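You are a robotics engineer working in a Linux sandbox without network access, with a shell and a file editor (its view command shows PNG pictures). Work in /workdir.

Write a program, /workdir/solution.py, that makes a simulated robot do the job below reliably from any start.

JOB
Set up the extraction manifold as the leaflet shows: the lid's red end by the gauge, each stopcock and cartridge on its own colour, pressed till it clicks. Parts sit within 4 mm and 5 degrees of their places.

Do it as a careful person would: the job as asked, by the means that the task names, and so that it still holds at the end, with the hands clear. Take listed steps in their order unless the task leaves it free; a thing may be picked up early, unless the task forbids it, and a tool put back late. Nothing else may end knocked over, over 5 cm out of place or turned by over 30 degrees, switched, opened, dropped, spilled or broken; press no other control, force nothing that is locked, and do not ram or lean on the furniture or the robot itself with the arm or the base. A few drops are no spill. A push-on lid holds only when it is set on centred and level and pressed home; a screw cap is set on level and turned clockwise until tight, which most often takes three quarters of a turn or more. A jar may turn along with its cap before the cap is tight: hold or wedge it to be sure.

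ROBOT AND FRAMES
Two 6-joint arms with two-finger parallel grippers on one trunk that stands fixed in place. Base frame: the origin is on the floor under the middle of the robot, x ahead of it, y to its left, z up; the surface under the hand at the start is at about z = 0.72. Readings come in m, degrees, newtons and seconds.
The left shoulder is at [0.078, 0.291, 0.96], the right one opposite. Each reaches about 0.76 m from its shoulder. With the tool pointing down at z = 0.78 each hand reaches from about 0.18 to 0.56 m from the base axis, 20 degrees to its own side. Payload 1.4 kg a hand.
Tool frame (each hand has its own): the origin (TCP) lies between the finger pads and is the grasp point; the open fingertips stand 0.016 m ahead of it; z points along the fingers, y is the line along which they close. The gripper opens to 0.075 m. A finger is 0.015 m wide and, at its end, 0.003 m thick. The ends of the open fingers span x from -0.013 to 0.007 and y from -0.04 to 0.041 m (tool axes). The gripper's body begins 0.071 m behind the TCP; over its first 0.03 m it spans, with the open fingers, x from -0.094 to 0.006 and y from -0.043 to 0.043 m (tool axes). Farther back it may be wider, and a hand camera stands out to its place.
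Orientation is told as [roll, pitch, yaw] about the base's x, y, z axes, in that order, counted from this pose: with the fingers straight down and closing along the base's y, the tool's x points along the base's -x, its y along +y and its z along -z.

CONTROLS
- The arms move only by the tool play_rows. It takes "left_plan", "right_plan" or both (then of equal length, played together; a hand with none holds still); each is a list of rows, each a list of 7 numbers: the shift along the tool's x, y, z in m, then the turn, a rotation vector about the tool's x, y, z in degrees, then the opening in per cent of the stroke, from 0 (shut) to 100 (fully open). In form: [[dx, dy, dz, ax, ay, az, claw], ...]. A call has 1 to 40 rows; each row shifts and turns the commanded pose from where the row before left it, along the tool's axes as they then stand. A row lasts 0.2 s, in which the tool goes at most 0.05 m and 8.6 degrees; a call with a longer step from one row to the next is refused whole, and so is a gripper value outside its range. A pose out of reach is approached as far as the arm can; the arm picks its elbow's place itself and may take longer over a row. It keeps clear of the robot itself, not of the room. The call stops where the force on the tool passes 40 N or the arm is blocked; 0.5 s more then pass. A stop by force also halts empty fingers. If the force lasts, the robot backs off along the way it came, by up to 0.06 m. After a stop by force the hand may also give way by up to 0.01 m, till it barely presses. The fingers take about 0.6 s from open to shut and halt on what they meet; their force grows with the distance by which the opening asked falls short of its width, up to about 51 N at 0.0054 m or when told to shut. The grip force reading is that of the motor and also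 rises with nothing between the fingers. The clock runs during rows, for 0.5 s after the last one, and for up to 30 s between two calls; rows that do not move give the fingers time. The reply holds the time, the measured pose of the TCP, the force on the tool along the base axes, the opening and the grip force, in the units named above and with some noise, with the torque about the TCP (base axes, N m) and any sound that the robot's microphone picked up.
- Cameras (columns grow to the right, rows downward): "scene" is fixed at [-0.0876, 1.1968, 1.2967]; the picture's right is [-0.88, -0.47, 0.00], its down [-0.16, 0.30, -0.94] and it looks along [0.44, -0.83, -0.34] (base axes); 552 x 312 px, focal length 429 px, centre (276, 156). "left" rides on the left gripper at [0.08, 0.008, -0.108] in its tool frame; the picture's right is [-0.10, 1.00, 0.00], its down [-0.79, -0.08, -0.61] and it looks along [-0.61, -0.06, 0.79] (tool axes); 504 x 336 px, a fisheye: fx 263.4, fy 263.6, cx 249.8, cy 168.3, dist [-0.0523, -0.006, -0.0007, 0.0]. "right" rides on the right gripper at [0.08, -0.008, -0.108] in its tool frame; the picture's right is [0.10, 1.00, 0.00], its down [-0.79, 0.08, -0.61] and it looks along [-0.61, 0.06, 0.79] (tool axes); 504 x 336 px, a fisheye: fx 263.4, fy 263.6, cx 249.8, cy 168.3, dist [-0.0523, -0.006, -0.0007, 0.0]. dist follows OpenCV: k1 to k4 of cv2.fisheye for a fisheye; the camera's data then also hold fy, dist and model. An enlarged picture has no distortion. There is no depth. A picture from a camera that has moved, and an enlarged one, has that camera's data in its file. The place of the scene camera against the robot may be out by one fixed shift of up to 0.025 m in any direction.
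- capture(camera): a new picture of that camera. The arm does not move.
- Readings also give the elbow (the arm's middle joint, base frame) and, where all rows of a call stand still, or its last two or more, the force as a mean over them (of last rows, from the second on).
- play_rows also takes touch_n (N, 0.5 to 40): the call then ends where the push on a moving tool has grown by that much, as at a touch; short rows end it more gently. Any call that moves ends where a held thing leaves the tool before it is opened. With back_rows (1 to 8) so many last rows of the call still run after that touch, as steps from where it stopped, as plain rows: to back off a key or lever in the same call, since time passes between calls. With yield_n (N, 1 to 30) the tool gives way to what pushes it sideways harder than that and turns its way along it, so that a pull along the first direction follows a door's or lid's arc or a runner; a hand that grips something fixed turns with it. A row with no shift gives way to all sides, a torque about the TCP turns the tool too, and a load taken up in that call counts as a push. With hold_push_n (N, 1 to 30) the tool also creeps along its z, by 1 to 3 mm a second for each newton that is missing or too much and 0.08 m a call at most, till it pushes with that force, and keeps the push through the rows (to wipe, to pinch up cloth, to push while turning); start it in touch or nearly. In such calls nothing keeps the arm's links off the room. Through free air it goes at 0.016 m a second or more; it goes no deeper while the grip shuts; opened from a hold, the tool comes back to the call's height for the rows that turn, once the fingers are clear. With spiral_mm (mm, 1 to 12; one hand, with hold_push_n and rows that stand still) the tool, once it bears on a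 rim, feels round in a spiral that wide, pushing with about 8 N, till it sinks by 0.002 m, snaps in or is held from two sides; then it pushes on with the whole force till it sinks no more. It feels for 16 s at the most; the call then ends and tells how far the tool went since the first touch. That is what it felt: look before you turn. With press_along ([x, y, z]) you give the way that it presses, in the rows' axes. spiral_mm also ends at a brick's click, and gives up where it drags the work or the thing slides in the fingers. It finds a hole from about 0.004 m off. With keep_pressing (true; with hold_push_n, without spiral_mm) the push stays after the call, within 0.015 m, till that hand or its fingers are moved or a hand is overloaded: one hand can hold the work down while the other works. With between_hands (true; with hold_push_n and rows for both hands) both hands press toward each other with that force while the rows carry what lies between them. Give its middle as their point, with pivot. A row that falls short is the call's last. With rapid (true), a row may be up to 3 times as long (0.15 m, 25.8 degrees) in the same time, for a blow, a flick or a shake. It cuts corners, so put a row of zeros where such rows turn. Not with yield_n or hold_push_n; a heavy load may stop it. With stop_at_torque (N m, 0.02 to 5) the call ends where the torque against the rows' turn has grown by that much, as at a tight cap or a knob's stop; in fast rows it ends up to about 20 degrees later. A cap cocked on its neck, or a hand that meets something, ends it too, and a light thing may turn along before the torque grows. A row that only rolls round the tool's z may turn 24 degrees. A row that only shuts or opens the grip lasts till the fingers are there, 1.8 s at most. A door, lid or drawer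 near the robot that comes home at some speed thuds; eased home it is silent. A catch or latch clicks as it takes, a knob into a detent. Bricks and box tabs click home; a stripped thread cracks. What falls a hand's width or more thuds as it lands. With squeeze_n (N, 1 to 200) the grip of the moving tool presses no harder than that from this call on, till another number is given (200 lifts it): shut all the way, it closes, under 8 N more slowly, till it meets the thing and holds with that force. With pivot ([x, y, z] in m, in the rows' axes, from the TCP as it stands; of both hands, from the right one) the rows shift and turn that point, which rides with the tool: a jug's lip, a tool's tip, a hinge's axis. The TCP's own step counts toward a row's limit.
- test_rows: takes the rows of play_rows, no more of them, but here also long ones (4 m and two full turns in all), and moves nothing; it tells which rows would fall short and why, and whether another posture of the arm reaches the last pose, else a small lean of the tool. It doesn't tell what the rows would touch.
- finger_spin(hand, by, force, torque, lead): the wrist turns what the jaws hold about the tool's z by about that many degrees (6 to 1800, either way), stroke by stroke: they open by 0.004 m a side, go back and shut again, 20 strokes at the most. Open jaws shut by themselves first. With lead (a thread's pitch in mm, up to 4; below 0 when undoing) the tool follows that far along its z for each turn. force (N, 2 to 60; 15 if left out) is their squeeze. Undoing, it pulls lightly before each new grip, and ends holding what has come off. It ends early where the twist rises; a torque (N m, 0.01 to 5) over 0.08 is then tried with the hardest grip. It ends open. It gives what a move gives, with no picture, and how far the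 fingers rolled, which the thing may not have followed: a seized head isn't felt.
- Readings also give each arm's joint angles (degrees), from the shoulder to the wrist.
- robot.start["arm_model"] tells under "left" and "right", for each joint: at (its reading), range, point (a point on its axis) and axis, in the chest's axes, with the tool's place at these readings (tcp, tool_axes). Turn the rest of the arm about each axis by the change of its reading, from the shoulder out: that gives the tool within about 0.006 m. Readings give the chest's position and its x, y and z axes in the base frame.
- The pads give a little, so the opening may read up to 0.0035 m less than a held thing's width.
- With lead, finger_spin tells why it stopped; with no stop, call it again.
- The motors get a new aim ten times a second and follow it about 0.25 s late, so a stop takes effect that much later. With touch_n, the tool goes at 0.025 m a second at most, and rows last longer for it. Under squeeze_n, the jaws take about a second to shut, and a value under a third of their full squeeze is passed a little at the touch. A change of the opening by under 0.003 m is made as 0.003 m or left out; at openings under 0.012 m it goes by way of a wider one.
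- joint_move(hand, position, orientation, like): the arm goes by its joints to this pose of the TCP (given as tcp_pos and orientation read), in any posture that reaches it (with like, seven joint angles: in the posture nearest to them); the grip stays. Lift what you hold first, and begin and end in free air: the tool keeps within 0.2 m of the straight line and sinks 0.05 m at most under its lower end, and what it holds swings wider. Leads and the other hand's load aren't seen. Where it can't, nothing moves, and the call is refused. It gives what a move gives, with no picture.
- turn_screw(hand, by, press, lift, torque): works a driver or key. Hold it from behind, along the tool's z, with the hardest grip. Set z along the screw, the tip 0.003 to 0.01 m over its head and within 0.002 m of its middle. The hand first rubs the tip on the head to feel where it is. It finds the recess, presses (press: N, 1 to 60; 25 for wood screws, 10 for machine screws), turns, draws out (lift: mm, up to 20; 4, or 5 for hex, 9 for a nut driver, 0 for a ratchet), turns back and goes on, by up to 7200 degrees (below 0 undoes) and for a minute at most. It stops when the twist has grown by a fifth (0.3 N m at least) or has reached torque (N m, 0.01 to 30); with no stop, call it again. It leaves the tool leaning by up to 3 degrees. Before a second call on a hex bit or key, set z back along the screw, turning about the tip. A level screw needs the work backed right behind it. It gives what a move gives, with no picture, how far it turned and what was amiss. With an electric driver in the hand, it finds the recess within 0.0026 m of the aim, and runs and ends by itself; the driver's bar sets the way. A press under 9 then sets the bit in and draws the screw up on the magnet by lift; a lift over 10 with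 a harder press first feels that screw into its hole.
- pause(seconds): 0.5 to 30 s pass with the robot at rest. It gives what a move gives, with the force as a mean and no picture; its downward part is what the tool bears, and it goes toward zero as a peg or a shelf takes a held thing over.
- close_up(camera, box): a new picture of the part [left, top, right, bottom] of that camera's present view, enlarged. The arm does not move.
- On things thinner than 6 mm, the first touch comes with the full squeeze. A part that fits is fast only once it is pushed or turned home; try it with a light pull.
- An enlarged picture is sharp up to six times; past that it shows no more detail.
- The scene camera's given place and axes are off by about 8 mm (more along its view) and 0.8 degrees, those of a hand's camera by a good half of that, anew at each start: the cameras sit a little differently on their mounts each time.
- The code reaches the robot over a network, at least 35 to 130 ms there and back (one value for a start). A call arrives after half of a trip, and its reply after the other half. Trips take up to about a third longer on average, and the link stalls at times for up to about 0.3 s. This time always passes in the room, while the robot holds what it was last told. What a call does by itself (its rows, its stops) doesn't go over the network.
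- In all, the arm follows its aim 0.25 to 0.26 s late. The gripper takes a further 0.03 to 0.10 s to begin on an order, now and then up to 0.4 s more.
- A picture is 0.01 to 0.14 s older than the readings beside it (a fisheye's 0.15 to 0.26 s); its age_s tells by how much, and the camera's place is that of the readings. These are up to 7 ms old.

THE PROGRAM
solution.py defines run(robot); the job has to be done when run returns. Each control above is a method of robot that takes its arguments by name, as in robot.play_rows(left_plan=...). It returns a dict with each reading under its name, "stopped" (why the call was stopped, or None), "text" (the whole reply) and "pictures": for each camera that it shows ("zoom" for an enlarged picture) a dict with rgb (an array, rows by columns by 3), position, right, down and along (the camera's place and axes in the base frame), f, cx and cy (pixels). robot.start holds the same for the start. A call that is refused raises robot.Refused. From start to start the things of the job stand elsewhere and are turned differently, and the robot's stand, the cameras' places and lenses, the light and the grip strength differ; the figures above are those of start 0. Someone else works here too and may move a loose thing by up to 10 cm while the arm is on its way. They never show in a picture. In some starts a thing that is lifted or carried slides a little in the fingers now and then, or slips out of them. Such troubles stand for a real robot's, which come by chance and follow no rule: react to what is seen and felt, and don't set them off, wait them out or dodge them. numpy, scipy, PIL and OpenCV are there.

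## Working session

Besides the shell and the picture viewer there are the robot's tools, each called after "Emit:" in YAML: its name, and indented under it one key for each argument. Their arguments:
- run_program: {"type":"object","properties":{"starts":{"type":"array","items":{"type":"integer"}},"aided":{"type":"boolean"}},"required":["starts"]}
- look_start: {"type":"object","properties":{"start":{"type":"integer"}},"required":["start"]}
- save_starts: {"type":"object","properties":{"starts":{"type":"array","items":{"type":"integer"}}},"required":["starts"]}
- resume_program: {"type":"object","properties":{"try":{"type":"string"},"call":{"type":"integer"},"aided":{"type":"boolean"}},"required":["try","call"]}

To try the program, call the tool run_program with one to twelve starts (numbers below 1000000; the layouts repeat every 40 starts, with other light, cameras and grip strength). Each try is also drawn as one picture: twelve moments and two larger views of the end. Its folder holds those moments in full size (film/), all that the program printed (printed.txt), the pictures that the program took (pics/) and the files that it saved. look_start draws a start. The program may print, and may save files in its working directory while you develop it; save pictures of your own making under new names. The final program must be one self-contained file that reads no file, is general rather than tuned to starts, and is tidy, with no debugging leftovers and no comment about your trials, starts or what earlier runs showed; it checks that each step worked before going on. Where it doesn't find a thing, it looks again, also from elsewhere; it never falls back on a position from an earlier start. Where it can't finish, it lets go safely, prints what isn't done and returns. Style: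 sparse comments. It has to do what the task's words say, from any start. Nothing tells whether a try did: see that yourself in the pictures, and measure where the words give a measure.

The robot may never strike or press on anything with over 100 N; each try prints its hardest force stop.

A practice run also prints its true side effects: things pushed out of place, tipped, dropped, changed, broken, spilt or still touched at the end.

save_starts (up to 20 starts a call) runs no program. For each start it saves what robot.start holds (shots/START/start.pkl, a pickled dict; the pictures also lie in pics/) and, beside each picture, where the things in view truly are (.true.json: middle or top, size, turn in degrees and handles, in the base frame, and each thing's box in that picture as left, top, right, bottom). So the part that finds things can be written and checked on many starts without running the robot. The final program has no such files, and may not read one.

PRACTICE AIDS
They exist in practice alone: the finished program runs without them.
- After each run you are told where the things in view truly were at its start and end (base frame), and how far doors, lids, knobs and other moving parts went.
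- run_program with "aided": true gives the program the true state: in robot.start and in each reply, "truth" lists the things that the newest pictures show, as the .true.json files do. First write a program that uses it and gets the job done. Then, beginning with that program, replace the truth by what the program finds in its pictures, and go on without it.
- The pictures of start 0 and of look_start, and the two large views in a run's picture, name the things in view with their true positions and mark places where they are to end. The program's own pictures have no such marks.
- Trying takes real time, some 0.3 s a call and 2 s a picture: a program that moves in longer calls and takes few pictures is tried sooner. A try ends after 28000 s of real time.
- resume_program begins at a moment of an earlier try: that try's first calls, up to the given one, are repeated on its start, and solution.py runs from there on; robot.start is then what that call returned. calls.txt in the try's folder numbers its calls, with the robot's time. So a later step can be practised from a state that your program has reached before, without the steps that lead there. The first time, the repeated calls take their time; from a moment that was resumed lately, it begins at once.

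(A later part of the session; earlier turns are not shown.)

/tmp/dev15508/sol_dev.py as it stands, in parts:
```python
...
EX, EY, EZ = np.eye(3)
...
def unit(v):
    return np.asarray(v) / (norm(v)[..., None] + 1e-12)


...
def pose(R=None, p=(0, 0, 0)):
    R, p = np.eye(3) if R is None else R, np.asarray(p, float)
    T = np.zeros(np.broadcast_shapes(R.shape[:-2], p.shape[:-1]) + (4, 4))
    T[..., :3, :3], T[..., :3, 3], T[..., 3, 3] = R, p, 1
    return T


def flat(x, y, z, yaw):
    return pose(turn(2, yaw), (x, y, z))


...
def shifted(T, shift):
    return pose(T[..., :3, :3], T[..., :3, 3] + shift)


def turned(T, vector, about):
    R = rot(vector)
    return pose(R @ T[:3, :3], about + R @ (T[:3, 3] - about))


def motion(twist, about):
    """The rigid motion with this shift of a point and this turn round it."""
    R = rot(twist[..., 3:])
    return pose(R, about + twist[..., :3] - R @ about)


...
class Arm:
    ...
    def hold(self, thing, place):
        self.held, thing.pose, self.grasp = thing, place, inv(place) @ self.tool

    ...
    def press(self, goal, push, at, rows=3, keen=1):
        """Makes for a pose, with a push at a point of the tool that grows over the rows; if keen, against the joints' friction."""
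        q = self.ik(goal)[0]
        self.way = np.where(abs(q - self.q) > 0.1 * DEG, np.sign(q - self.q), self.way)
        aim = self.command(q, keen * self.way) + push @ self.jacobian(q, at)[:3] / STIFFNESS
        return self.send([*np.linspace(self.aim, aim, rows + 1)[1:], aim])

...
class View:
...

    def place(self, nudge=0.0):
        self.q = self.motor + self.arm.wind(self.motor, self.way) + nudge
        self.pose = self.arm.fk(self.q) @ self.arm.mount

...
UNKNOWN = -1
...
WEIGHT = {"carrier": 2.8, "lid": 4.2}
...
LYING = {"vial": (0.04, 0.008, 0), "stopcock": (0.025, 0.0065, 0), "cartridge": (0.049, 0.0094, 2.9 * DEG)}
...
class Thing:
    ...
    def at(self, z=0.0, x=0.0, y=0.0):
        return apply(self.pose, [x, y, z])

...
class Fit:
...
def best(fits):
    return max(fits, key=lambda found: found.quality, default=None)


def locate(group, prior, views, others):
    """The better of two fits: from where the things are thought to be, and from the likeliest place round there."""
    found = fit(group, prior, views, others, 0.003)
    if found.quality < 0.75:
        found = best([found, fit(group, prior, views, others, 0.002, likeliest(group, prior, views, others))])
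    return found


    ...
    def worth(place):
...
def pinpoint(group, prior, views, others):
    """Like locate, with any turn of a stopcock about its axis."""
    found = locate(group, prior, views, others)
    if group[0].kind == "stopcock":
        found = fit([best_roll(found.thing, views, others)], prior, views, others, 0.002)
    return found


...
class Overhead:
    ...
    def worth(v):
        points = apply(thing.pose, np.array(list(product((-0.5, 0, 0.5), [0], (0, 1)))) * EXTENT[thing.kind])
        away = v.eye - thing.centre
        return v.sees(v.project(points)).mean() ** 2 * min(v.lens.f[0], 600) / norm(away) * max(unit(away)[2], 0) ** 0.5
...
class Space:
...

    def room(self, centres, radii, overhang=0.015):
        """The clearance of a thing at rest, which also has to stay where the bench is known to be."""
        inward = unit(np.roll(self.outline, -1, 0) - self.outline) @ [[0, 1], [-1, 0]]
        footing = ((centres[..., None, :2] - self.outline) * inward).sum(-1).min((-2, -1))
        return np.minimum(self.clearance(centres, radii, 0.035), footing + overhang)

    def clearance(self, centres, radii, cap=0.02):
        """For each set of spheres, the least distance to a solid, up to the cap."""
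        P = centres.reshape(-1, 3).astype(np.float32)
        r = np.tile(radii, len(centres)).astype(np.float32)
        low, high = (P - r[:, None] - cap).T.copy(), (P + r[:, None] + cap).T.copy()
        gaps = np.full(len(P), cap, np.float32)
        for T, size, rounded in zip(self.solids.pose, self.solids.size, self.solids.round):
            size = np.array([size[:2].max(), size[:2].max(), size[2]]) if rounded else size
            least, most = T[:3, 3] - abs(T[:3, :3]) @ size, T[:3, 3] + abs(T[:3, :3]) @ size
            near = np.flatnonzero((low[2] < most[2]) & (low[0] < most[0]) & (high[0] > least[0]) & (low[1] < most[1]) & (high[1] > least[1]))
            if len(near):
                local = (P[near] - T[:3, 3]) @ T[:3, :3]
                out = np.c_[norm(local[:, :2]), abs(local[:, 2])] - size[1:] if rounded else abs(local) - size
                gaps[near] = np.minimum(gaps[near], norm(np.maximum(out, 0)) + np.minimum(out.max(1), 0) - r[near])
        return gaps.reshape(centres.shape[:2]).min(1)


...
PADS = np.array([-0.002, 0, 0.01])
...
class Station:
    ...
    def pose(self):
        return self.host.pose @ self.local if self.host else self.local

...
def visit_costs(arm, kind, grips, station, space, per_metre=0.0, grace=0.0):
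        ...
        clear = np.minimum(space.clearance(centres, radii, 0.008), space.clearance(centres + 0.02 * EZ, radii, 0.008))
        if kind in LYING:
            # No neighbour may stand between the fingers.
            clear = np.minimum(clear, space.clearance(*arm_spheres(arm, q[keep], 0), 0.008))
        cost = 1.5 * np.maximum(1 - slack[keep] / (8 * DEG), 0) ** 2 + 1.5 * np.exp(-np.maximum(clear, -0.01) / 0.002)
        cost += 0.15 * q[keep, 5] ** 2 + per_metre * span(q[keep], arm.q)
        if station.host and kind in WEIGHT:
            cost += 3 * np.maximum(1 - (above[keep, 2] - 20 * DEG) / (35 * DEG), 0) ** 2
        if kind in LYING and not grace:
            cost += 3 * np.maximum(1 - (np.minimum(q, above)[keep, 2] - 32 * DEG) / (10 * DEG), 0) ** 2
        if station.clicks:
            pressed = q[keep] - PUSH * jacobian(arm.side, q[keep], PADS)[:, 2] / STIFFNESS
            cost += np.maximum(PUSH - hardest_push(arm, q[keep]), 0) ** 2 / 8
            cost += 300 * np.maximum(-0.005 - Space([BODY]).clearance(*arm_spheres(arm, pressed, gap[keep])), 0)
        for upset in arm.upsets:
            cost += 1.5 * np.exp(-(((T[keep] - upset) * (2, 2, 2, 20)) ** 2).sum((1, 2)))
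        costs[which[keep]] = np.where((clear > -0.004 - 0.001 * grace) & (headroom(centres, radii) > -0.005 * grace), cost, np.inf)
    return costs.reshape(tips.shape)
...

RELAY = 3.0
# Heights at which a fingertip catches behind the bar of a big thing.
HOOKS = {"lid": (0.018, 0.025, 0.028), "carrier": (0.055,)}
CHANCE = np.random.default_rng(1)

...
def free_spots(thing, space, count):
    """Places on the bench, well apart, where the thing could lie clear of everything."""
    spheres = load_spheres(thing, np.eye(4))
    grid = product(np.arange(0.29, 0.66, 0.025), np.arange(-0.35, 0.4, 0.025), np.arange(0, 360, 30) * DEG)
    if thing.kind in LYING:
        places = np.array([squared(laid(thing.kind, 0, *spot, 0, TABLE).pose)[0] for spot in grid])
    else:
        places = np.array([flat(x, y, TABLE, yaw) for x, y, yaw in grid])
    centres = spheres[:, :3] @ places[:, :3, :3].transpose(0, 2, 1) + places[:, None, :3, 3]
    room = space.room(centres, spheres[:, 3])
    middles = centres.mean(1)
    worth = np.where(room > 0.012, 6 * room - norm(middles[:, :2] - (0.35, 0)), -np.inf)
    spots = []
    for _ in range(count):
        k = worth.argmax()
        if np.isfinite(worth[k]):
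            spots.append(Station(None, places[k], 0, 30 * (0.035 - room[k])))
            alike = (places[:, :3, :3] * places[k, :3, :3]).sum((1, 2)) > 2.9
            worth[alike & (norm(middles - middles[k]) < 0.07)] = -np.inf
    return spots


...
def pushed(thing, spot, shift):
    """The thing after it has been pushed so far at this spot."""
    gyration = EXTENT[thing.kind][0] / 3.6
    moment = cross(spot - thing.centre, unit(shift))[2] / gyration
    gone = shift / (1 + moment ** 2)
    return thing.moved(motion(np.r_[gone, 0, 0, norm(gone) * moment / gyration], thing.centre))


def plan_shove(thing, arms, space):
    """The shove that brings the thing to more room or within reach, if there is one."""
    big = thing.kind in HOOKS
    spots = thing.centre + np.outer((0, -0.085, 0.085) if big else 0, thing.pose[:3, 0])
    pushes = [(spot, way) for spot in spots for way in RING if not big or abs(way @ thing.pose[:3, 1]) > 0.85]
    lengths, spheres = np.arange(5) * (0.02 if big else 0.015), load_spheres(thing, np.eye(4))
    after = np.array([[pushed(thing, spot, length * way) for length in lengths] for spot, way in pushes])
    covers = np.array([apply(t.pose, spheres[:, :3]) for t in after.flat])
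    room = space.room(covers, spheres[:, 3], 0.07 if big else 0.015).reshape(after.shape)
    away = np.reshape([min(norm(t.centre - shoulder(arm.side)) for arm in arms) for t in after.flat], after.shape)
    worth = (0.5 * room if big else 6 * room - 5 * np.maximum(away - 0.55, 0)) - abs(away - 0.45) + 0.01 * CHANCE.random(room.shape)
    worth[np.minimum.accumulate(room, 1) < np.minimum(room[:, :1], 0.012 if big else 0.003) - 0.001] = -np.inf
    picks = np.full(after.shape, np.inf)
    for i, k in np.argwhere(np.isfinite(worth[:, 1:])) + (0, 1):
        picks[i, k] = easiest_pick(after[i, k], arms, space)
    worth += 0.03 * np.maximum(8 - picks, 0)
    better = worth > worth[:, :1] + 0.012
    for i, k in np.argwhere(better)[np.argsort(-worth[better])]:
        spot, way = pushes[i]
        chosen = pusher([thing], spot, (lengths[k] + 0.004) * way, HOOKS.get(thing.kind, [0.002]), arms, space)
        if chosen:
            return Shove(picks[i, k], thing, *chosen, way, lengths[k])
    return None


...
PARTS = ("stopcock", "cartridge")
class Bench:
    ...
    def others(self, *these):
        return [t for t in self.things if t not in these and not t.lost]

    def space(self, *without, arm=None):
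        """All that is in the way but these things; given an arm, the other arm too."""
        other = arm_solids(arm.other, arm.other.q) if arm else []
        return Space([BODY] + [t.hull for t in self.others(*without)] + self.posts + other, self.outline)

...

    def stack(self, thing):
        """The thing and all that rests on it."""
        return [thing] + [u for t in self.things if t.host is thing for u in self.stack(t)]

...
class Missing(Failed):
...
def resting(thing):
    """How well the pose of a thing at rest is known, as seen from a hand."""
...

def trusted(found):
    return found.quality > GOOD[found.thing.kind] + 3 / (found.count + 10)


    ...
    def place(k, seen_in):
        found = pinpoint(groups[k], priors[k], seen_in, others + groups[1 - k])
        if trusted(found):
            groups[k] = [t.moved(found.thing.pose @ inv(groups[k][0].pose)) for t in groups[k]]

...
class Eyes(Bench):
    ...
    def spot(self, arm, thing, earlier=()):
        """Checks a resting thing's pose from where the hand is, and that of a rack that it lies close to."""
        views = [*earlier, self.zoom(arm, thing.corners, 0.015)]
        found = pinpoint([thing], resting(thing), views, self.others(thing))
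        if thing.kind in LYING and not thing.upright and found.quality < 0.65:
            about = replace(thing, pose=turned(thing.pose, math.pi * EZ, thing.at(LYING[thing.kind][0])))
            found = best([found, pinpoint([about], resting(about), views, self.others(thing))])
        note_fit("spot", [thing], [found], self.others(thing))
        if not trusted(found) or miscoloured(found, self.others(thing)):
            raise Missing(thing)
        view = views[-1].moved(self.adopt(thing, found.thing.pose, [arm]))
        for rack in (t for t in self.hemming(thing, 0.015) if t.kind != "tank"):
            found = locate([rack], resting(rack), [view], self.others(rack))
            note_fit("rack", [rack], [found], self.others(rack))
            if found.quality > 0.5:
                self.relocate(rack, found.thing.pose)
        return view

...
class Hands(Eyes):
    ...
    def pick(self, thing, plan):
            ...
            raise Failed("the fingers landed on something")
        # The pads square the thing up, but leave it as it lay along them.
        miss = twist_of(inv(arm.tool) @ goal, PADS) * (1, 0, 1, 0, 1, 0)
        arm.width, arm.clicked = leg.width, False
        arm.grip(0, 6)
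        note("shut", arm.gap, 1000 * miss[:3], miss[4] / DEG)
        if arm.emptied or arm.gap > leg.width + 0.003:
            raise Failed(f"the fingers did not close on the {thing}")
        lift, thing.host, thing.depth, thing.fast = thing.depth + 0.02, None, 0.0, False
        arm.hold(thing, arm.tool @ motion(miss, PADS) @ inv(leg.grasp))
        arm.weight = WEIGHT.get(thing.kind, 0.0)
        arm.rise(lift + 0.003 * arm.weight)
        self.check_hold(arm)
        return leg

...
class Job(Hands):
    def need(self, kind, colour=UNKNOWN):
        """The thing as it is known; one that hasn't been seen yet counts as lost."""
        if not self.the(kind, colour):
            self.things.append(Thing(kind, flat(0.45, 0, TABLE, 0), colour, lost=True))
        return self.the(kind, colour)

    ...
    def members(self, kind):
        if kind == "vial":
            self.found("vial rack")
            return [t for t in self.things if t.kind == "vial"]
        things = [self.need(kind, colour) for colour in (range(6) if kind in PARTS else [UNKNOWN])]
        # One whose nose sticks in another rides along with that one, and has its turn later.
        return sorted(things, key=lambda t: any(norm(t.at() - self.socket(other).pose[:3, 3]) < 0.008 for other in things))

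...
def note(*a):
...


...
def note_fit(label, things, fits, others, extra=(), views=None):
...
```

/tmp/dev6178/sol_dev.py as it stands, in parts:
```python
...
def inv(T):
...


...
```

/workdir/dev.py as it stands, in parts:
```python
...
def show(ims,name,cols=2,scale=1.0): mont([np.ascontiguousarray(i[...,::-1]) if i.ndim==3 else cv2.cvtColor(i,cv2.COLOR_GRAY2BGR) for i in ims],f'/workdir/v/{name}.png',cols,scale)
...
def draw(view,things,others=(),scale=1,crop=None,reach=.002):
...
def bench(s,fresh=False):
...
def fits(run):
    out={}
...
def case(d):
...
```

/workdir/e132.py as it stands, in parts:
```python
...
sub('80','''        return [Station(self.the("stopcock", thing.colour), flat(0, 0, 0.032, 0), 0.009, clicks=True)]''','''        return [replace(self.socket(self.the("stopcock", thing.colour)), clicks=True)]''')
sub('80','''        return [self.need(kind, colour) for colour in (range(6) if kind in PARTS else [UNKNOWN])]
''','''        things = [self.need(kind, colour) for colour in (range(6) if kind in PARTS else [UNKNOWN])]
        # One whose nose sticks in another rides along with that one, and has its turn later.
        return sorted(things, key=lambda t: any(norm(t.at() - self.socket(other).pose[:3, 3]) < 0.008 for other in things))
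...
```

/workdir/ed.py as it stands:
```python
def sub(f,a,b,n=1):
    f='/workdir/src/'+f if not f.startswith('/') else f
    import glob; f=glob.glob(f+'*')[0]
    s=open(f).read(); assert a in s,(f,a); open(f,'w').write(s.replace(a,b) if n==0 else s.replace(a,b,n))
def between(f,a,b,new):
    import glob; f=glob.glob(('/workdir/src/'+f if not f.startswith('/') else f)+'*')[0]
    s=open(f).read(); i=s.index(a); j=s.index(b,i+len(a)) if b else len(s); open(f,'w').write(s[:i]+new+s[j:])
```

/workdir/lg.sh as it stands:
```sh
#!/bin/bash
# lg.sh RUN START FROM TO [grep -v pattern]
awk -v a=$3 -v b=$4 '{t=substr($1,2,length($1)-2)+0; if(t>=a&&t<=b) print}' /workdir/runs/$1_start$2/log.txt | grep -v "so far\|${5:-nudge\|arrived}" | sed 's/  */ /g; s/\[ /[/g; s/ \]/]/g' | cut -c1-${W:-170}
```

```bash
cd /workdir; sed -n 150,257p src/40_fit.py; cat src/36_models.py; sed -n 85,147p src/35_shapes.py
```

```text
    for count, shrink, blur in (600, 1.2, 0.002), (240, 0.35, 0.0012), (120, 0.12, 0.0007):
        trials = np.tile(leaders, (count // 6, 1)) + shrink * DRAWS[:count]
        changes = motion(trials @ spread.T, group[0].centre)
        score = sum(o.agreement(changes, blur) for o in outlines) / (sum(map(len, outlines)) + 30) - 0.004 * norm(trials) ** 2
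        leaders = trials[np.argsort(-score)[:6]]
    return changes[score.argmax()]


@dataclass
class Fit:
    thing: Thing
    change: np.ndarray
    scores: list
    views: list

    @property
    def count(self):
        return sum(map(len, self.scores))

    @property
    def quality(self):
        return sum(s.sum() for s in self.scores) / (self.count + 5)


STEADY, FIXED, LOOSE = (spread_matrix(*spread) for spread in ((0.0003, 0.001), (1e-6, 1e-6), (0.003, 0.012)))


def fit_all(groups, priors, views, others, reach, changes=None):
    """Moves rigid groups of things, and the cameras, till the things' edges lie on those in the views.

    The priors, and the changes to begin from, are those of the groups and then those of the views."""
    n, centres = len(groups), [group[0].centre for group in groups] + [view.eye for view in views]
    changes = np.array(changes or [np.eye(4)] * len(centres))
    for near in reach, reach / 2.5, reach / 6:
        placed, begun, outlines = [[t.moved(c) for t in group] for group, c in zip(groups, changes)], inv(changes), []
        for k, i in product(range(n), range(n, len(centres))):
            rest = others + [t for group in placed if group is not placed[k] for t in group]
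            outlines += [(k, i, o) for o in outlines_of(placed[k], views[i - n].moved(changes[i]), rest, 1.5 * near)]
        for blur in near * np.array([1, 0.8, 0.6, 0.45]):
            H, scores = np.zeros((6 * len(centres),) * 2), [[np.zeros(0) for _ in views] for _ in groups]
            g = -np.concatenate([prior @ twist_of(*at) for prior, *at in zip(priors, changes, centres)])
            pivots, now = [apply(*at) for at in zip(changes, centres)], [v.moved(c) for v, c in zip(views, changes[n:])]
            for k, prior in enumerate(priors):
                H[6 * k:6 * k + 6, 6 * k:6 * k + 6] = prior
            for k, i, o in outlines:
                view, P = now[i - n], apply(changes[k] @ begun[k], o.points)
                pixels = view.project(P)
                miss, score = o.misses(pixels, max(blur * o.scale, 1.2 + 0.0001 * o.scale))
                scores[k][i - n] = np.r_[scores[k][i - n], o.scores(pixels)]
                move = np.einsum("ni,nij->nj", o.normal, view.lens.slope(view.local(P))) @ view.pose[:3, :3].T
                J = np.hstack([move, cross(P - pivots[k], move), -move, cross(pivots[i] - P, move)])
                weight = score / (0.6 + 0.0001 * o.scale) ** 2 / (1 + len(P) / 60)
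                both = np.r_[6 * k:6 * k + 6, 6 * i:6 * i + 6]
                H[np.ix_(both, both)] += J.T @ (J * weight[:, None])
                g[both] += J.T @ (miss * weight)
            changes = np.array([motion(*step) for step in zip(np.linalg.solve(H, g).reshape(-1, 6), pivots)]) @ changes
    return [Fit(group[0].moved(change), change, s, now) for group, change, s in zip(groups, changes, scores)]


def fit(group, prior, views, others, reach, start=np.eye(4)):
    """The last view is taken to be right, unless there are many."""
    plays = [STEADY] * (len(views) - 1) + [STEADY if len(views) > 3 else FIXED]
    return fit_all([group], [prior] + plays, views, others, reach, [start] + [np.eye(4)] * len(views))[0]


def best(fits):
    return max(fits, key=lambda found: found.quality, default=None)


def locate(group, prior, views, others):
    """The better of two fits: from where the things are thought to be, and from the likeliest place round there."""
    found = fit(group, prior, views, others, 0.003)
    if found.quality < 0.75:
        found = best([found, fit(group, prior, views, others, 0.002, likeliest(group, prior, views, others))])
    return found


def best_roll(stopcock, views, others):
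    """The stopcock turned about its axis to where its handle shows, or at least isn't missed."""
    def pale_patches(view):
        """Rays to the barrel, and how much more they look white than coloured."""
        points = apply(stopcock.pose, BARREL)
        rays, pixels = unit(points - view.eye), view.project(points)
        facing = -(rays * unit(apply(stopcock.pose, BARREL * (1, 1, 0)) - stopcock.at())).sum(1)
        seen = (facing > 0.45) & view.sees(pixels) & in_sight(points, view.eye, *view.other_arm)
        hsv = hsv_of(sample(view.balanced, pixels))
        return rays, seen * facing * (2 * likeness(PALE, hsv) - 1)

    def worth(place):
        guess, total = replace(stopcock, pose=place), -abs(spin_between(stopcock.pose, place))
        handle = guess.solids.paint == PALE
        for view, (rays, pale) in zip(views, patches):
            total += pale[guess.solids[handle].cast(view.eye, rays)[0] < norm(stopcock.centre - view.eye)].sum()
            for o in outlines_of([guess], view, others, 0.0012):
                total += (o.misses(o.pixels, 2 + 0.0006 * o.scale)[1] - 0.35)[handle[o.k]].sum()
        return total

    patches = [pale_patches(view) for view in views]
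    places = stopcock.pose @ pose(turn(2, np.arange(-180, 180, 12) * DEG))
    return replace(stopcock, pose=max(places[places[:, 2, 1] < 0.3], key=worth))


def pinpoint(group, prior, views, others):
    """Like locate, with any turn of a stopcock about its axis."""
    found = locate(group, prior, views, others)
    if group[0].kind == "stopcock":
        found = fit([best_roll(found.thing, views, others)], prior, views, others, 0.002)
    return found
def row(pitch):
    return (np.arange(6) - 2.5) * pitch


def rack(height, hole):
    return Shape(box(GREY, 236, 44, 0, height), *(disc(DARK, hole, height, x) for x in row(40)))


def luer(paint):
    return tube(paint, 1.3, 0, 1.9, 2.35), tube(paint, 2.35, 1.9, 9)


# A part's z runs up from its tip. The gauge is at the tank's -x end, and so is the lid's red spot.
GAUGE = np.array([-97, -65, 39.5])
FITTINGS = stub(DARK, 18.8, 14, 1, GAUGE), stub(BRASS, 4.5, 20, 0, (-132, 0, 49))
SHAPES = {
    "tank": Shape(box(GLASS, 242.5, 99.5, 3, 115.5), *FITTINGS, stub(WHITE, 17.4, 0.4, 1, GAUGE - 7.2 * EY),
                  *(tube(DARK, 7.8, 0, 3, x=x, y=y) for x in (-104.5, 104.5) for y in (-35, 35))),
    "carrier": Shape(box(WHITE, 228, 84, 0, 4), box(WHITE, 220, 32, 4, 12.5), box(WHITE, 220, 32, 55, 67),
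                     *(box(WHITE, 7, 32, 12.5, 55, x) for x in (-106.5, 106.5)),
                     *(disc(UNKNOWN, 8.45, z, x) for x in row(35) for z in (12.5, 67))),
    "lid": Shape(box(WHITE, 232, 88, 0, 8.8), box(WHITE, 243.5, 99.6, 8.8, 15), box(WHITE, 216, 28, 15, 32),
                 *(disc(paint, radius, 32, x, layer) for colour, x in enumerate(row(35))
                   for paint, radius, layer in ((colour, 11, 1), (WHITE, 3.9, 2), (DARK, 2.3, 3)))),
    "vial rack": rack(32, 8.8), "stopcock rack": rack(18, 2.7), "cartridge rack": rack(32, 7.7),
    "vial": Shape(tube(GLOSS, 7.8, 0, 74), tube(WHITE, 7.8, 74, 82), tube(AMBER, 7.8, 82, 92),
                  disc(UNKNOWN, 7.82, 92), disc(DARK, 6.7, 92, layer=2)),
    "stopcock": Shape(*luer(OWN), tube(OWN, 6.47, 9, 41), disc(OWN, 3.7, 41),
                      stub(PALE, 4, 5.5, 1, (0, -6.75, 20)), box(PALE, 3.3, 2.4, 13.2, 26.7, y=-10.7)),
    "cartridge": Shape(*luer(WHITE), tube(WHITE, 4, 9, 12, 7.5), tube(WHITE, 7.5, 12, 35), tube(OWN, 7.5, 35, 63),
                       tube(WHITE, 7.5, 63, 71), tube(WHITE, 10.5, 71, 73), disc(UNKNOWN, 5.9, 73)),
}
HULLS = {kind: shape.solids[~shape.solids.mark] for kind, shape in SHAPES.items()} | {
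    "tank": Solids.join([*FITTINGS, *(box(GLASS, 244, 5, 0, 118, y=y) for y in (-47.5, 47.5)),
                         *(box(GLASS, 5, 100, 0, 118, x) for x in (-119.5, 119.5))]),
    "vial": tube(AMBER, 8, 0, 92),
    "stopcock": Solids.join([tube(OWN, 2.4, 0, 9), tube(OWN, 6.5, 9, 41), box(WHITE, 4, 6, 13, 27, y=-9)]),
    "cartridge": Solids.join([tube(WHITE, 2.4, 0, 9), tube(WHITE, 7.5, 10, 71), tube(WHITE, 10.5, 71, 73)]),
}
EXTENT = {kind: np.array(size) / 1000 for kind, size in {
    "tank": (244, 100, 118), "carrier": (228, 84, 67), "lid": (244, 100, 32),
    "vial rack": (236, 44, 32), "stopcock rack": (236, 44, 18), "cartridge rack": (236, 44, 32),
    "vial": (16, 16, 92), "stopcock": (13, 13, 41), "cartridge": (15, 15, 73)}.items()}
WEIGHT = {"carrier": 2.8, "lid": 4.2}
LID_SEAT = 0.109
# The height of a part's tip in its rack.
SEAT = {"vial": 0.007, "stopcock": 0.009, "cartridge": 0.007}
SUNK = {kind: EXTENT[kind + " rack"][2] - seat for kind, seat in SEAT.items()}
# Of a part on its side: the middle of its colour, that point's height, and the slope of its axis.
LYING = {"vial": (0.04, 0.008, 0), "stopcock": (0.025, 0.0065, 0), "cartridge": (0.049, 0.0094, 2.9 * DEG)}
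def astuple(solids):
    return solids.pose, solids.size, solids.round, solids.paint, solids.mark


def solid(paint, place, size, rounded, mark=False):
    return Solids(place[None], np.array([size]) / 1000, np.array([rounded]), np.array([paint]), np.array([mark]))


def box(paint, length, width, low, high, x=0, y=0):
    """Like all the solids' measures, these are in millimetres."""
    return solid(paint, pose(None, np.array([x, y, (low + high) / 2]) / 1000), (length / 2, width / 2, (high - low) / 2), False)


def tube(paint, radius, low, high, top_radius=None, x=0, y=0, mark=False):
    place = pose(None, np.array([x, y, (low + high) / 2]) / 1000)
    return solid(paint, place, (radius, top_radius or radius, (high - low) / 2), True, mark)


def disc(paint, radius, height, x=0, layer=1):
    """A hole or a printed spot."""
    return tube(paint, radius, height - 0.02, height + 0.02 * layer, x=x, mark=True)


def stub(paint, radius, length, axis, centre):
    """A round solid that lies along x (0) or y (1)."""
    return solid(paint, pose(turn(1 - axis, math.pi / 2), np.array(centre) / 1000), (radius, radius, length / 2), True)


class Shape:
    """Solids, with points along their edges half a millimetre apart."""

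    def __init__(self, *groups):
        self.solids = solids = Solids.join(groups)
        curves = []
        for k, size in enumerate(solids.size):
            if not solids.round[k]:
                for axis, a, b in product(range(3), (-1, 1), (-1, 1)):
                    curves.append((k, 2 * size[axis], lambda t, n=axis, a=a, b=b: np.roll([1.9 * t - 0.95, a + 0 * t, b + 0 * t], n, 0)))
                continue
            for end in (1,) if solids.mark[k] else (-1, 1):
                ring = 2 * math.pi * size[(end + 1) // 2]
                curves.append((k, ring, lambda t, z=end: [np.cos(2 * math.pi * t), np.sin(2 * math.pi * t), z + 0 * t]))
            for side in () if solids.mark[k] else (-1, 1):
                curves.append((k, 2 * size[2], lambda t, s=side: [0 * t, 2 * s + 0 * t, 1.8 * t - 0.9]))
        parts = []
        for k, length, curve in curves:
            count = int(length / 0.0005) + 1
            t = (np.arange(count) + 0.5) / count
            parts.append((np.full(count, k), np.transpose(curve(t)), np.transpose(curve(t + 1 / count))))
        self.k, self.here, self.next = (np.concatenate(column) for column in zip(*parts))
        self.lot = (np.arange(len(self.k)) * 0.618034) % 1

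    def edges(self, eye):
        """Edge points and their successors, with the flanks of round solids as seen from the eye."""
        solids = self.solids
        e = np.einsum("kij,ki->kj", solids.pose[:, :3, :3], eye - solids.pose[:, :3, 3])
        taper = (solids.size[:, 1] - solids.size[:, 0]) / (2 * solids.size[:, 2])
        spread = np.arccos(np.clip((solids.size[:, :2].mean(1) + taper * e[:, 2]) / (norm(e[:, :2]) + 1e-9), -1, 1))
        flank = abs(self.here[:, 1]) > 1.5
        angle = np.arctan2(e[:, 1], e[:, 0])[self.k[flank]] + self.here[flank, 1] / 2 * spread[self.k[flank]]
        here, onward = self.here.copy(), self.next.copy()
        here[flank, :2] = onward[flank, :2] = np.stack([np.cos(angle), np.sin(angle)], 1)
        return here, onward
```

```bash
cd /workdir; cat dev.py; ./lg.sh 030 119 40 200 "nudge\|arrived\|travel\|aimed\|tilting" | head -24
```

```text
import sys,glob,pickle,types,time,json
import numpy as np
np.set_printoptions(precision=3,suppress=True,linewidth=200)
def load(files=None):
    src=''.join(open(f).read()+'\n\n' for f in files or sorted(glob.glob('/workdir/src/[0-9]*.py')))
    import os; d=f'/tmp/dev{os.getpid()}'; os.makedirs(d,exist_ok=True); open(d+'/sol_dev.py','w').write(src)
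    sys.path.insert(0,d); import sol_dev; return sol_dev
S=load(); globals().update({k:v for k,v in vars(S).items() if not k.startswith('__')})
from mont import mont
def survey(s,run='009'):
    log,start=pickle.load(open(f'/workdir/runs/{run}_start{s}/survey.pkl','rb'))
    robot=types.SimpleNamespace(start=start)
    A={sd:Arm(robot,sd) for sd in SIDES}
    V=[View(start['pictures'][sd],A[sd]) for sd in SIDES]
    for l in log:
        a=A[l['side']]; a.motor,a.way,a.gap=l['motor'],l['way'],l['gap']; V.append(View(l['pic'],a))
    return A,V
def show(ims,name,cols=2,scale=1.0): mont([np.ascontiguousarray(i[...,::-1]) if i.ndim==3 else cv2.cvtColor(i,cv2.COLOR_GRAY2BGR) for i in ims],f'/workdir/v/{name}.png',cols,scale)
def calibrated(s,run='009',extra=None):
    A,V=survey(s,run)
    Z=[]
    if extra:
        for l in pickle.load(open(f'/workdir/runs/{extra}_start{s}/log.pkl','rb')):
            a=A[l['side']]; a.read(l['r']); a.way=np.sign(l['qc']-a.motor)*0.7
            Z+=[View(z,a) for z in l['zooms']]; 
            V.append(View(l['pic'],a)); V[-1].zooms=Z[len(Z)-len(l['zooms']):]
    pts=calibrate(list(A.values()),V)
    for v in V:
        for z in getattr(v,'zooms',[]): z.place(v.q-v.motor-v.arm.wind(v.motor,v.way))
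    for a in A.values(): a.cast=bench_cast([v for v in V if v.arm is a])
    return (A,V,pts,Z) if extra else (A,V,pts)
def draw(view,things,others=(),scale=1,crop=None,reach=.002):
    im=cv2.resize(view.rgb,None,fx=scale,fy=scale,interpolation=cv2.INTER_CUBIC); allp=[]
    m=cv2.resize(view.mask,None,fx=scale,fy=scale,interpolation=cv2.INTER_NEAREST); cv2.drawContours(im,cv2.findContours(m,1,1)[0],-1,(0,120,255),1)
    for o in outlines_of(list(things),view,list(others),reach):
        allp.append(o.pixels)
        for p,s in zip(o.pixels,o.scores()):
            cv2.circle(im,np.round(((p+.5)*scale-.5)*8).astype(int),6,(0,255,255) if s>.3 else (255,0,255),-1,cv2.LINE_AA,3)
    if crop:
        if not allp: return None
        p=np.concatenate(allp)*scale; c=(p.min(0)+p.max(0))/2
        im=cv2.getRectSubPix(im,(crop,crop),tuple(np.round(c)))
    return im
def ortho(v,T,w,h,res):
    X,Y=np.meshgrid(np.arange(-w,w,res),np.arange(h,-h,-res)); return sample(v.rgb,v.project(apply(T,np.stack([X,Y,0*X],-1))))
def bench(s,fresh=False):
    import os
    f=f'/workdir/cache/bench{s}.pkl'; os.makedirs('/workdir/cache',exist_ok=True)
    A,V=survey(s); B=Bench.__new__(Bench); B.robot=None; B.arms=list(A.values()); B.things=[]; B.posts=[]; B.arms[0].other,B.arms[1].other=B.arms[::-1]
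    if fresh or not os.path.exists(f):
        B.interpret(V); pickle.dump((B.things,B.posts,[(a.offset,a.mount,a.base,a.cast) for a in B.arms]),open(f,'wb'))
    B.things,B.posts,ar=pickle.load(open(f,'rb'))
    B.marks=np.array([p.pose[0,:3,3]+(p.size[0,2]-.01)*EZ for p in B.posts]).reshape(-1,3)
    for a,x in zip(B.arms,ar): a.offset,a.mount,a.base,a.cast=x
    for v in V: v.place()
    B.views=V; B.outline=cv2.convexHull(np.float32([t.corners[:, :2] for t in B.things]).reshape(-1, 2))[:, 0]
    return B
def fits(run):
    out={}
    with open(f'/workdir/runs/{run}/fits.pkl','rb') as f:
        while True:
            try: d=pickle.load(f)
            except EOFError: return out
            out[d['n']]=d
def case(d):
    V=[]
    for w in d['views']:
        v=View.__new__(View); v.rgb=cv2.imdecode(w['png'],1); v.lens=Lens.__new__(Lens); v.lens.__dict__.update(w['lens'])
        a=v.arm=Arm.__new__(Arm); a.__dict__.update({k:w[k] for k in('side','mount','cast','base','offset')})
        v.__dict__.update({k:w[k] for k in('motor','way','gap','q','pose')}); v.other_arm=w.get('other_arm',(np.zeros((0,3)),np.zeros(0))); V.append(v)
    mk=lambda t:Thing(**{k:x for k,x in t.items() if k in Thing.__dataclass_fields__})
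    th=d['thing']
    return ([mk(t) for t in th] if isinstance(th,list) else mk(th)),V,[mk(t) for t in d['others']]
[41] things 23
[41] CHECKPOINT survey call 33 cpu 17 wall 129
[41] == carrier 0 2.2
[41] leg left 10.06 tilt 40 [28.41 2.26 70.02] w0.032 to tank [0.61 0.04 0.76]
[66] fit1 spot carrier q0.48 [6.46 -9.13 0.48] [0.19 0.34 -0.31]
[66] leg left 11.02 tilt 40 [28.41 2.26 70.02] w0.032 to tank [0.61 0.04 0.76]
[74] fit2 spot carrier q0.52 0.50/216 0.54/249 [0.81 -1.17 -0.6] [-0.15 0.19 -0.06]
[89] shut 0.0333 [-0.27 -0. 0.99] 0.3677
[92] fit3 hold carrier q0.28 [0.28 0.26 0.19] [0.47 0.12 0.33]
[92] seat 5.007 tank 180 0.03
[103] watch right 0.2363
[108] fit4 sight carrier q0.59 0.65/730 0.39/219 [0.41 0.1 0.07] [0.59 0.1 0.41]
[108] fit4 sight tank q0.64 0.64/180 0.73/26 [-1.47 -1.08 1.29] [-0.22 0.32 -0.24]
[124] fit5 hold carrier q0.35 [-0.66 -1.01 0.55] [-0.42 0.19 -0.14]
[124] sunk [-5.48 -6.67 -17.35 -18.54]
[130] fit6 sight carrier q0.55 0.62/751 0.32/221 [-0.07 -0.17 0.87] [-0.49 -0.2 -0.36]
[130] fit6 sight tank q0.62 0.65/181 0.05/3 [2.34 0.02 -0.37] [0.21 -0.06 -0.64]
[146] fit7 hold carrier q0.51 [-1.72 -3.57 2.68] [-7.22 1.84 -1.39]
[146] sunk [-1.72 1.17 -31.88 -28.99]
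[153] fit8 sight carrier q0.60 0.63/756 0.53/244 [-0.21 1.58 0.49] [0.44 0.27 0.76]
[153] fit8 sight tank q0.61 0.60/183 0.70/40 [-3.86 -1.47 0.02] [-0.36 0.44 0.64]
[191] fit9 hold carrier q0.32 [-1.22 -0.9 1.03] [-0.24 1.39 -0.51]
[191] sunk [-27.44 -25.77 -25.53 -23.86]
[194] lowered [4.05 14.38 26.38]
```

```bash
cd /workdir; cat > t125.py <<'E'
from dev import *
F=fits('030_start119')
ims=[]
for n in (1,2,3):
    (t,),V,O=case(F[n])
    f0=Thing(**{k:x for k,x in F[n]['found'][0].items() if k in Thing.__dataclass_fields__})
    ims.append(draw(V[-1],[f0],O))
    if n<3:
      for k in (1,2,3,4):
        t0=time.time(); f=locate([t],resting(t)/k**2,V,O); print(n,k,round(f.quality,2),1000*(f.thing.centre-t.centre),time.time()-t0)
      for s in (EX,-EX,EY,-EY):
        g=replace(f0,pose=f0.pose@pose(None,0.012*s)); f=locate([g],resting(g),V,O); print('   shift',s,round(f.quality,2),1000*(f.thing.centre-t.centre))
show(ims,'a',3)
E
python3 t125.py
```

```text
1 1 0.48 [ 6.46 -9.13  0.48] 0.08502578735351562
1 2 0.5 [ 6.88 -9.93  0.13] 0.08294844627380371
1 3 0.48 [  7.32 -14.43  -1.25] 0.08177876472473145
1 4 0.4 [ 8.77 -7.49 10.52] 0.0848536491394043
   shift [1. 0. 0.] 0.45 [6.54 1.76 4.58]
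   shift [-1. -0. -0.] 0.45 [  7.87 -18.6   -2.08]
   shift [0. 1. 0.] 0.48 [  6.51 -10.5   -0.04]
   shift [-0. -1. -0.] 0.5 [  6.93 -10.29   0.01]
2 1 0.52 [ 0.84 -1.09 -0.57] 0.17887544631958008
2 2 0.52 [ 0.91 -1.35 -0.67] 0.169050931930542
2 3 0.53 [ 0.93 -1.35 -0.66] 0.16097426414489746
2 4 0.52 [ 0.89 -1.34 -0.66] 0.1586301326751709
   shift [1. 0. 0.] 0.5 [0.98 1.76 0.55]
   shift [-1. -0. -0.] 0.42 [  3.72 -19.42  -0.72]
   shift [0. 1. 0.] 0.43 [-0.82  3.53  0.84]
   shift [-0. -1. -0.] 0.5 [1.26 0.58 0.08]
```

View /workdir/v/a.png

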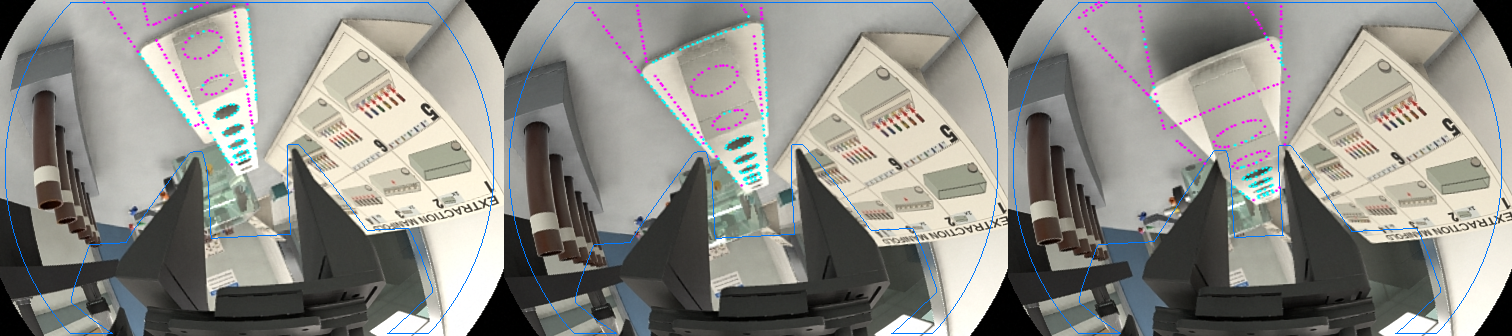

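```bash
cd /workdir; cat > e133.py <<'E'
from ed import *
# look-alike poses
sub('72','''def trusted(found):''','''def lookalikes(thing):
    """What a fit may take this for: a lying part turned about, a long thing shifted by some of its holes."""
    if thing.kind not in LYING:
        return [replace(thing, pose=thing.pose @ flat(0.035 * holes, 0, 0, 0)) for holes in (-3, -2, -1, 1, 2, 3)]
    return [] if thing.upright else [replace(thing, pose=turned(thing.pose, math.pi * EZ, thing.at(LYING[thing.kind][0])))]


def trusted(found):''')
between('72','''        if thing.kind in LYING and not thing.upright and found.quality < 0.65:''','''        note_fit("spot"''','''        if found.quality < 0.65:
            guesses = lookalikes(thing if thing.kind in LYING else found.thing)
            found = best([found] + [pinpoint([guess], resting(guess), views, self.others(thing)) for guess in guesses])
''')
# edges
between('60','''    def room(self''','''    def clearance(self''','''    def footing(self, centres):
        """How far each set of points stays within where the bench is known to be."""
        inward = unit(np.roll(self.outline, -1, 0) - self.outline) @ [[0, 1], [-1, 0]]
        return ((centres[..., None, :2] - self.outline) * inward).sum(-1).min((-2, -1))

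    def room(self, centres, radii, overhang):
        """The clearance of a thing at rest, which also has to stay on the bench."""
        return np.minimum(self.clearance(centres, radii, 0.035), self.footing(centres) + overhang)

''')
sub('64','''    room = space.room(centres, spheres[:, 3])
''','''    room = space.room(centres, spheres[:, 3], 0 if thing.kind in LYING else 0.015)
    for roll in (-ROLLING, ROLLING) if thing.kind in LYING else ():
        room[space.footing(centres + roll * places[:, None, :3, 1]) < 0] = 0
''')
sub('64','''RELAY = 3.0
''','''RELAY = 3.0
# How far a round part may roll when it is let go or pushed.
ROLLING = 0.05
''')
sub('64','''    picks = np.full(after.shape, np.inf)
''','''    if not big:
        onward = covers.reshape(*after.shape, -1, 3)[:, 1:] + ROLLING * np.array([way for _, way in pushes])[:, None, None]
        worth[:, 1:] += 5 * np.minimum(space.footing(onward) + 0.01, 0)
    picks = np.full(after.shape, np.inf)
''')
sub('62','''        if kind in LYING and not grace:
''','''        if kind in LYING and not station.upright:
            # The lower finger of a leaning hand sets the part rolling.
            cost += 4 * T[keep, 2, 1] ** 2
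        if kind in LYING and not grace:
''')
# nested parts
sub('70','''    def stack(self, thing):''','''    def mate(self, part):
        """The part that this one lies nested with, nose in socket, if there is one."""
        def inside(a, b):
            return Space([b.hull]).clearance(a.at(0.002)[None, None], np.zeros(1))[0] < -0.002

        return next((t for t in self.others(part) if not t.upright and not part.upright and (inside(t, part) or inside(part, t))), None)

    def stack(self, thing):''')
sub('75','''        lift, thing.host, thing.depth, thing.fast = thing.depth + 0.02, None, 0.0, False
        arm.hold(thing, arm.tool @ motion(miss, PADS) @ inv(leg.grasp))
        arm.weight = WEIGHT.get(thing.kind, 0.0)
''','''        mate, lift, thing.host, thing.depth, thing.fast = self.mate(thing), thing.depth + 0.02, None, 0.0, False
        arm.hold(thing, arm.tool @ motion(miss, PADS) @ inv(leg.grasp))
        arm.weight = WEIGHT.get(thing.kind, 0.0)
        if mate:
            note("MATE", mate)
            arm.press(shifted(arm.tool, 0.025 * unit((thing.centre - mate.centre) * (1, 1, 0))), -1.5 * EZ, PADS, 8)
''')
between('80','''        things = [self.need(kind, colour) for colour''','''    def place(self''','''        return [self.need(kind, colour) for colour in (range(6) if kind in PARTS else [UNKNOWN])]

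''')
E
PYTHONPATH=/workdir python3 e133.py; cat > t125.py <<'E'
from dev import *
F=fits('030_start119')
for n in (1,2):
    (t,),V,O=case(F[n])
    f=pinpoint([t],resting(t),V,O)
    for g in lookalikes(f.thing):
        r=pinpoint([g],resting(g),V,O); print(n,round(r.quality,2),1000*(r.thing.centre-t.centre))
# right fits of big things: how near do lookalikes come?
for run in sorted(glob.glob('runs/0[23][0-9]_start*/fits.pkl'))[-60:]:
    run=run.split('/')[1]
    for n,d in fits(run).items():
        if d['label']=='spot' and d['thing'][0]['kind'] not in LYING and d['q'][0]<0.65:
            (t,),V,O=case(d); f=pinpoint([t],resting(t),V,O)
            r=best([pinpoint([g],resting(g),V,O) for g in lookalikes(f.thing)])
            print(run,n,t.kind,round(f.quality,2),round(r.quality,2),(1000*(r.thing.centre-f.thing.centre)).round())
E
python3 t125.py
```

```text
1 0.48 [  22.69 -112.98   -0.3 ]
1 0.77 [ 17.54 -79.87  -0.44]
1 0.55 [ 12.22 -45.39  -0.29]
1 0.47 [ 1.76 24.55  0.31]
1 0.4 [-1.17 61.73  1.77]
1 0.33 [-5.27 96.89  2.55]
2 0.46 [  16.94 -104.46   -1.09]
2 0.8 [ 11.79 -71.04  -0.98]
2 0.52 [  6.35 -36.21  -0.83]
2 0.44 [-4.33 33.02 -0.54]
2 0.38 [-9.7  66.86 -0.64]
2 0.3 [-12.17  99.64   0.19]
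022_start14 48 lid 0.45 0.24 [33.  7. -0.]
022_start16 45 lid 0.63 0.27 [-5. 33.  0.]
022_start16 46 lid 0.41 0.46 [  2. -35.  -1.]
022_start45 2 carrier 0.53 0.5 [  8. -34.   0.]
022_start45 44 lid 0.67 0.28 [-12.  32.  -0.]
022_start49 53 lid 0.67 0.46 [ -2. 105.  -0.]
023_start20 2 carrier 0.63 0.61 [  6. -73.  -6.]
023_start22 45 lid 0.18 0.36 [11. 35. 12.]
023_start22 47 lid 0.17 0.21 [ 20. 103.   3.]
023_start22 49 lid 0.16 0.17 [13. 69. -2.]
023_start22 51 lid 0.18 0.21 [ 20. 101.   3.]
023_start22 54 lid 0.53 0.23 [13. 66. -2.]
023_start22 58 lid 0.67 0.31 [-14. -69.   0.]
023_start25 48 lid 0.62 0.29 [ 5. 76.  0.]
023_start29 1 carrier 0.34 0.4 [-6. 61.  0.]
023_start31 46 lid 0.61 0.32 [ 4. 44.  0.]
023_start31 47 lid 0.52 0.35 [  8. 105.   0.]
024_start108 1 lid 0.0 0.0 [   3. -105.    0.]
024_start109 1 lid 0.0 0.0 [   1. -105.    0.]
024_start148 1 lid 0.0 0.0 [   3. -105.    0.]
024_start28 1 lid 0.0 0.0 [   3. -105.    0.]
024_start68 1 lid 0.0 0.0 [   3. -105.    0.]
024_start69 1 lid 0.0 0.01 [ -0. 105.   0.]
027_start188 1 lid 0.64 0.4 [-1. 36. -0.]
028_start101 42 lid 0.53 0.24 [-21.  63.   1.]
028_start102 47 lid 0.72 0.4 [12. 65.  0.]
028_start36 53 lid 0.58 0.32 [-11. -35.   0.]
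030_start119 1 carrier 0.48 0.77 [ 11. -71.  -1.]
030_start119 2 carrier 0.52 0.8 [ 11. -70.  -0.]
030_start119 11 carrier 0.15 0.2 [  -1. -105.    1.]
030_start43 1 carrier 0.19 0.21 [ -1. -73.  -3.]
030_start76 48 lid 0.63 0.31 [-10. -33.  -0.]
```

```bash
cd /workdir; cat > e134.py <<'E'
from ed import *
sub('72','''            guesses = lookalikes(thing if thing.kind in LYING else found.thing)
            found = best([found] + [pinpoint([guess], resting(guess), views, self.others(thing)) for guess in guesses])
''','''            guesses, margin = (lookalikes(thing), 0) if thing.kind in LYING else (lookalikes(found.thing), 0.12)
            rivals = [pinpoint([guess], resting(guess), views, self.others(thing)) for guess in guesses]
            found = best([rival for rival in rivals if rival.quality > found.quality + margin]) or found
''')
E
PYTHONPATH=/workdir python3 e134.py; grep -n "can't be set" runs/030_start40/log.txt | head -2; T=$(grep "can't be set" runs/030_start40/log.txt | head -1 | sed 's/\[\([0-9]*\)\].*/\1/'); ./lg.sh 030 40 $((T-60)) $((T+60)) "nudge\|arrived\|travel\|aimed" | uniq | head -30; grep -c "can't be set" runs/02[89]*/log.txt runs/030*/log.txt | grep -v ":0"
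```

```text
408:[586] TROUBLE the orange stopcock can't be set down with this grip [0.32 0.09 0.75]
409:[589] TROUBLE the orange stopcock can't be set down with this grip [0.33 0.09 0.77]
[530] push left [-1. -0.01 0.] tool z [0.35 -0.62 -0.71] x [-0.13 -0.78 0.62] gap 0.006 [0.9 62.56 56.52 35.46 51.91 100.06]
[531] urged 0 2.957 -1.68
[532] urged 0 5.508 0.4982
[534] urged 0 5.916 0.9303
[535] urged 1.5 5.782 0.8884
[536] urged 3 6.713 0.18
[537] urged 4.5 7.561 -0.1795
[540] fit56 lid lid q0.90 [-1.3 -0.86 1.8] [-0.24 0.09 0.19]
[540] LID True [-1.84 -0.99 0.68] [-0.03 0.03 -1.03]
[547] fit57 lid lid q0.84 [0.99 -0.15 -0.28] [0.02 -0.21 -0.05]
[552] push left [-0. 1. 0.] tool z [0.5 -0.01 -0.87] x [-0.87 0.01 -0.5] gap 0.006 [23.6 37.3 83.09 34.36 101.12 20.98]
[554] urged 0 4.707 -2.232
[555] urged 0 6.417 -1.318
[556] urged 1.5 6.894 -1.063
[557] urged 3 7.616 -0.9903
[558] urged 4.5 8.631 -1.122
[562] fit58 lid lid q0.82 [-0.41 1.67 -0.11] [0.11 0.1 -0.21]
[562] LID True [-1.18 0.55 0.28] [0.1 -0.08 -1.29]
[562] CHECKPOINT lid call 377 cpu 42 wall 777
[562] == red stopcock 0 5
[562] STUCK the red stopcock can't be reached
[565] == orange stopcock 0 5
[565] leg right 9.877 tilt -180 [11.39 -2.55 20.5] w0.041 to None [0.35 0.07 0.73]
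[574] fit59 spot orange stopcock q0.86 [1.5 -0.27 1.69] [4.55 -0.08 -0.91]
[576] fit60 spot orange stopcock q0.88 0.88/181 0.90/170 [-0.13 0.61 -0.18] [0.42 -0.1 0.08]
[585] shut 0.0403 [-1.47 -0. -3.22] 0.1753
[586] fit61 hold orange stopcock q0.74 [-0.62 0.15 2.7] [-0.46 -3.93 3.39]
[586] TROUBLE the orange stopcock can't be set down with this grip [0.32 0.09 0.75]
[589] TROUBLE the orange stopcock can't be set down with this grip [0.33 0.09 0.77]
[591] TROUBLE the orange stopcock can't be set down with this grip [0.33 0.09 0.78]
runs/028_start101/log.txt:10
runs/030_start40/log.txt:10
```

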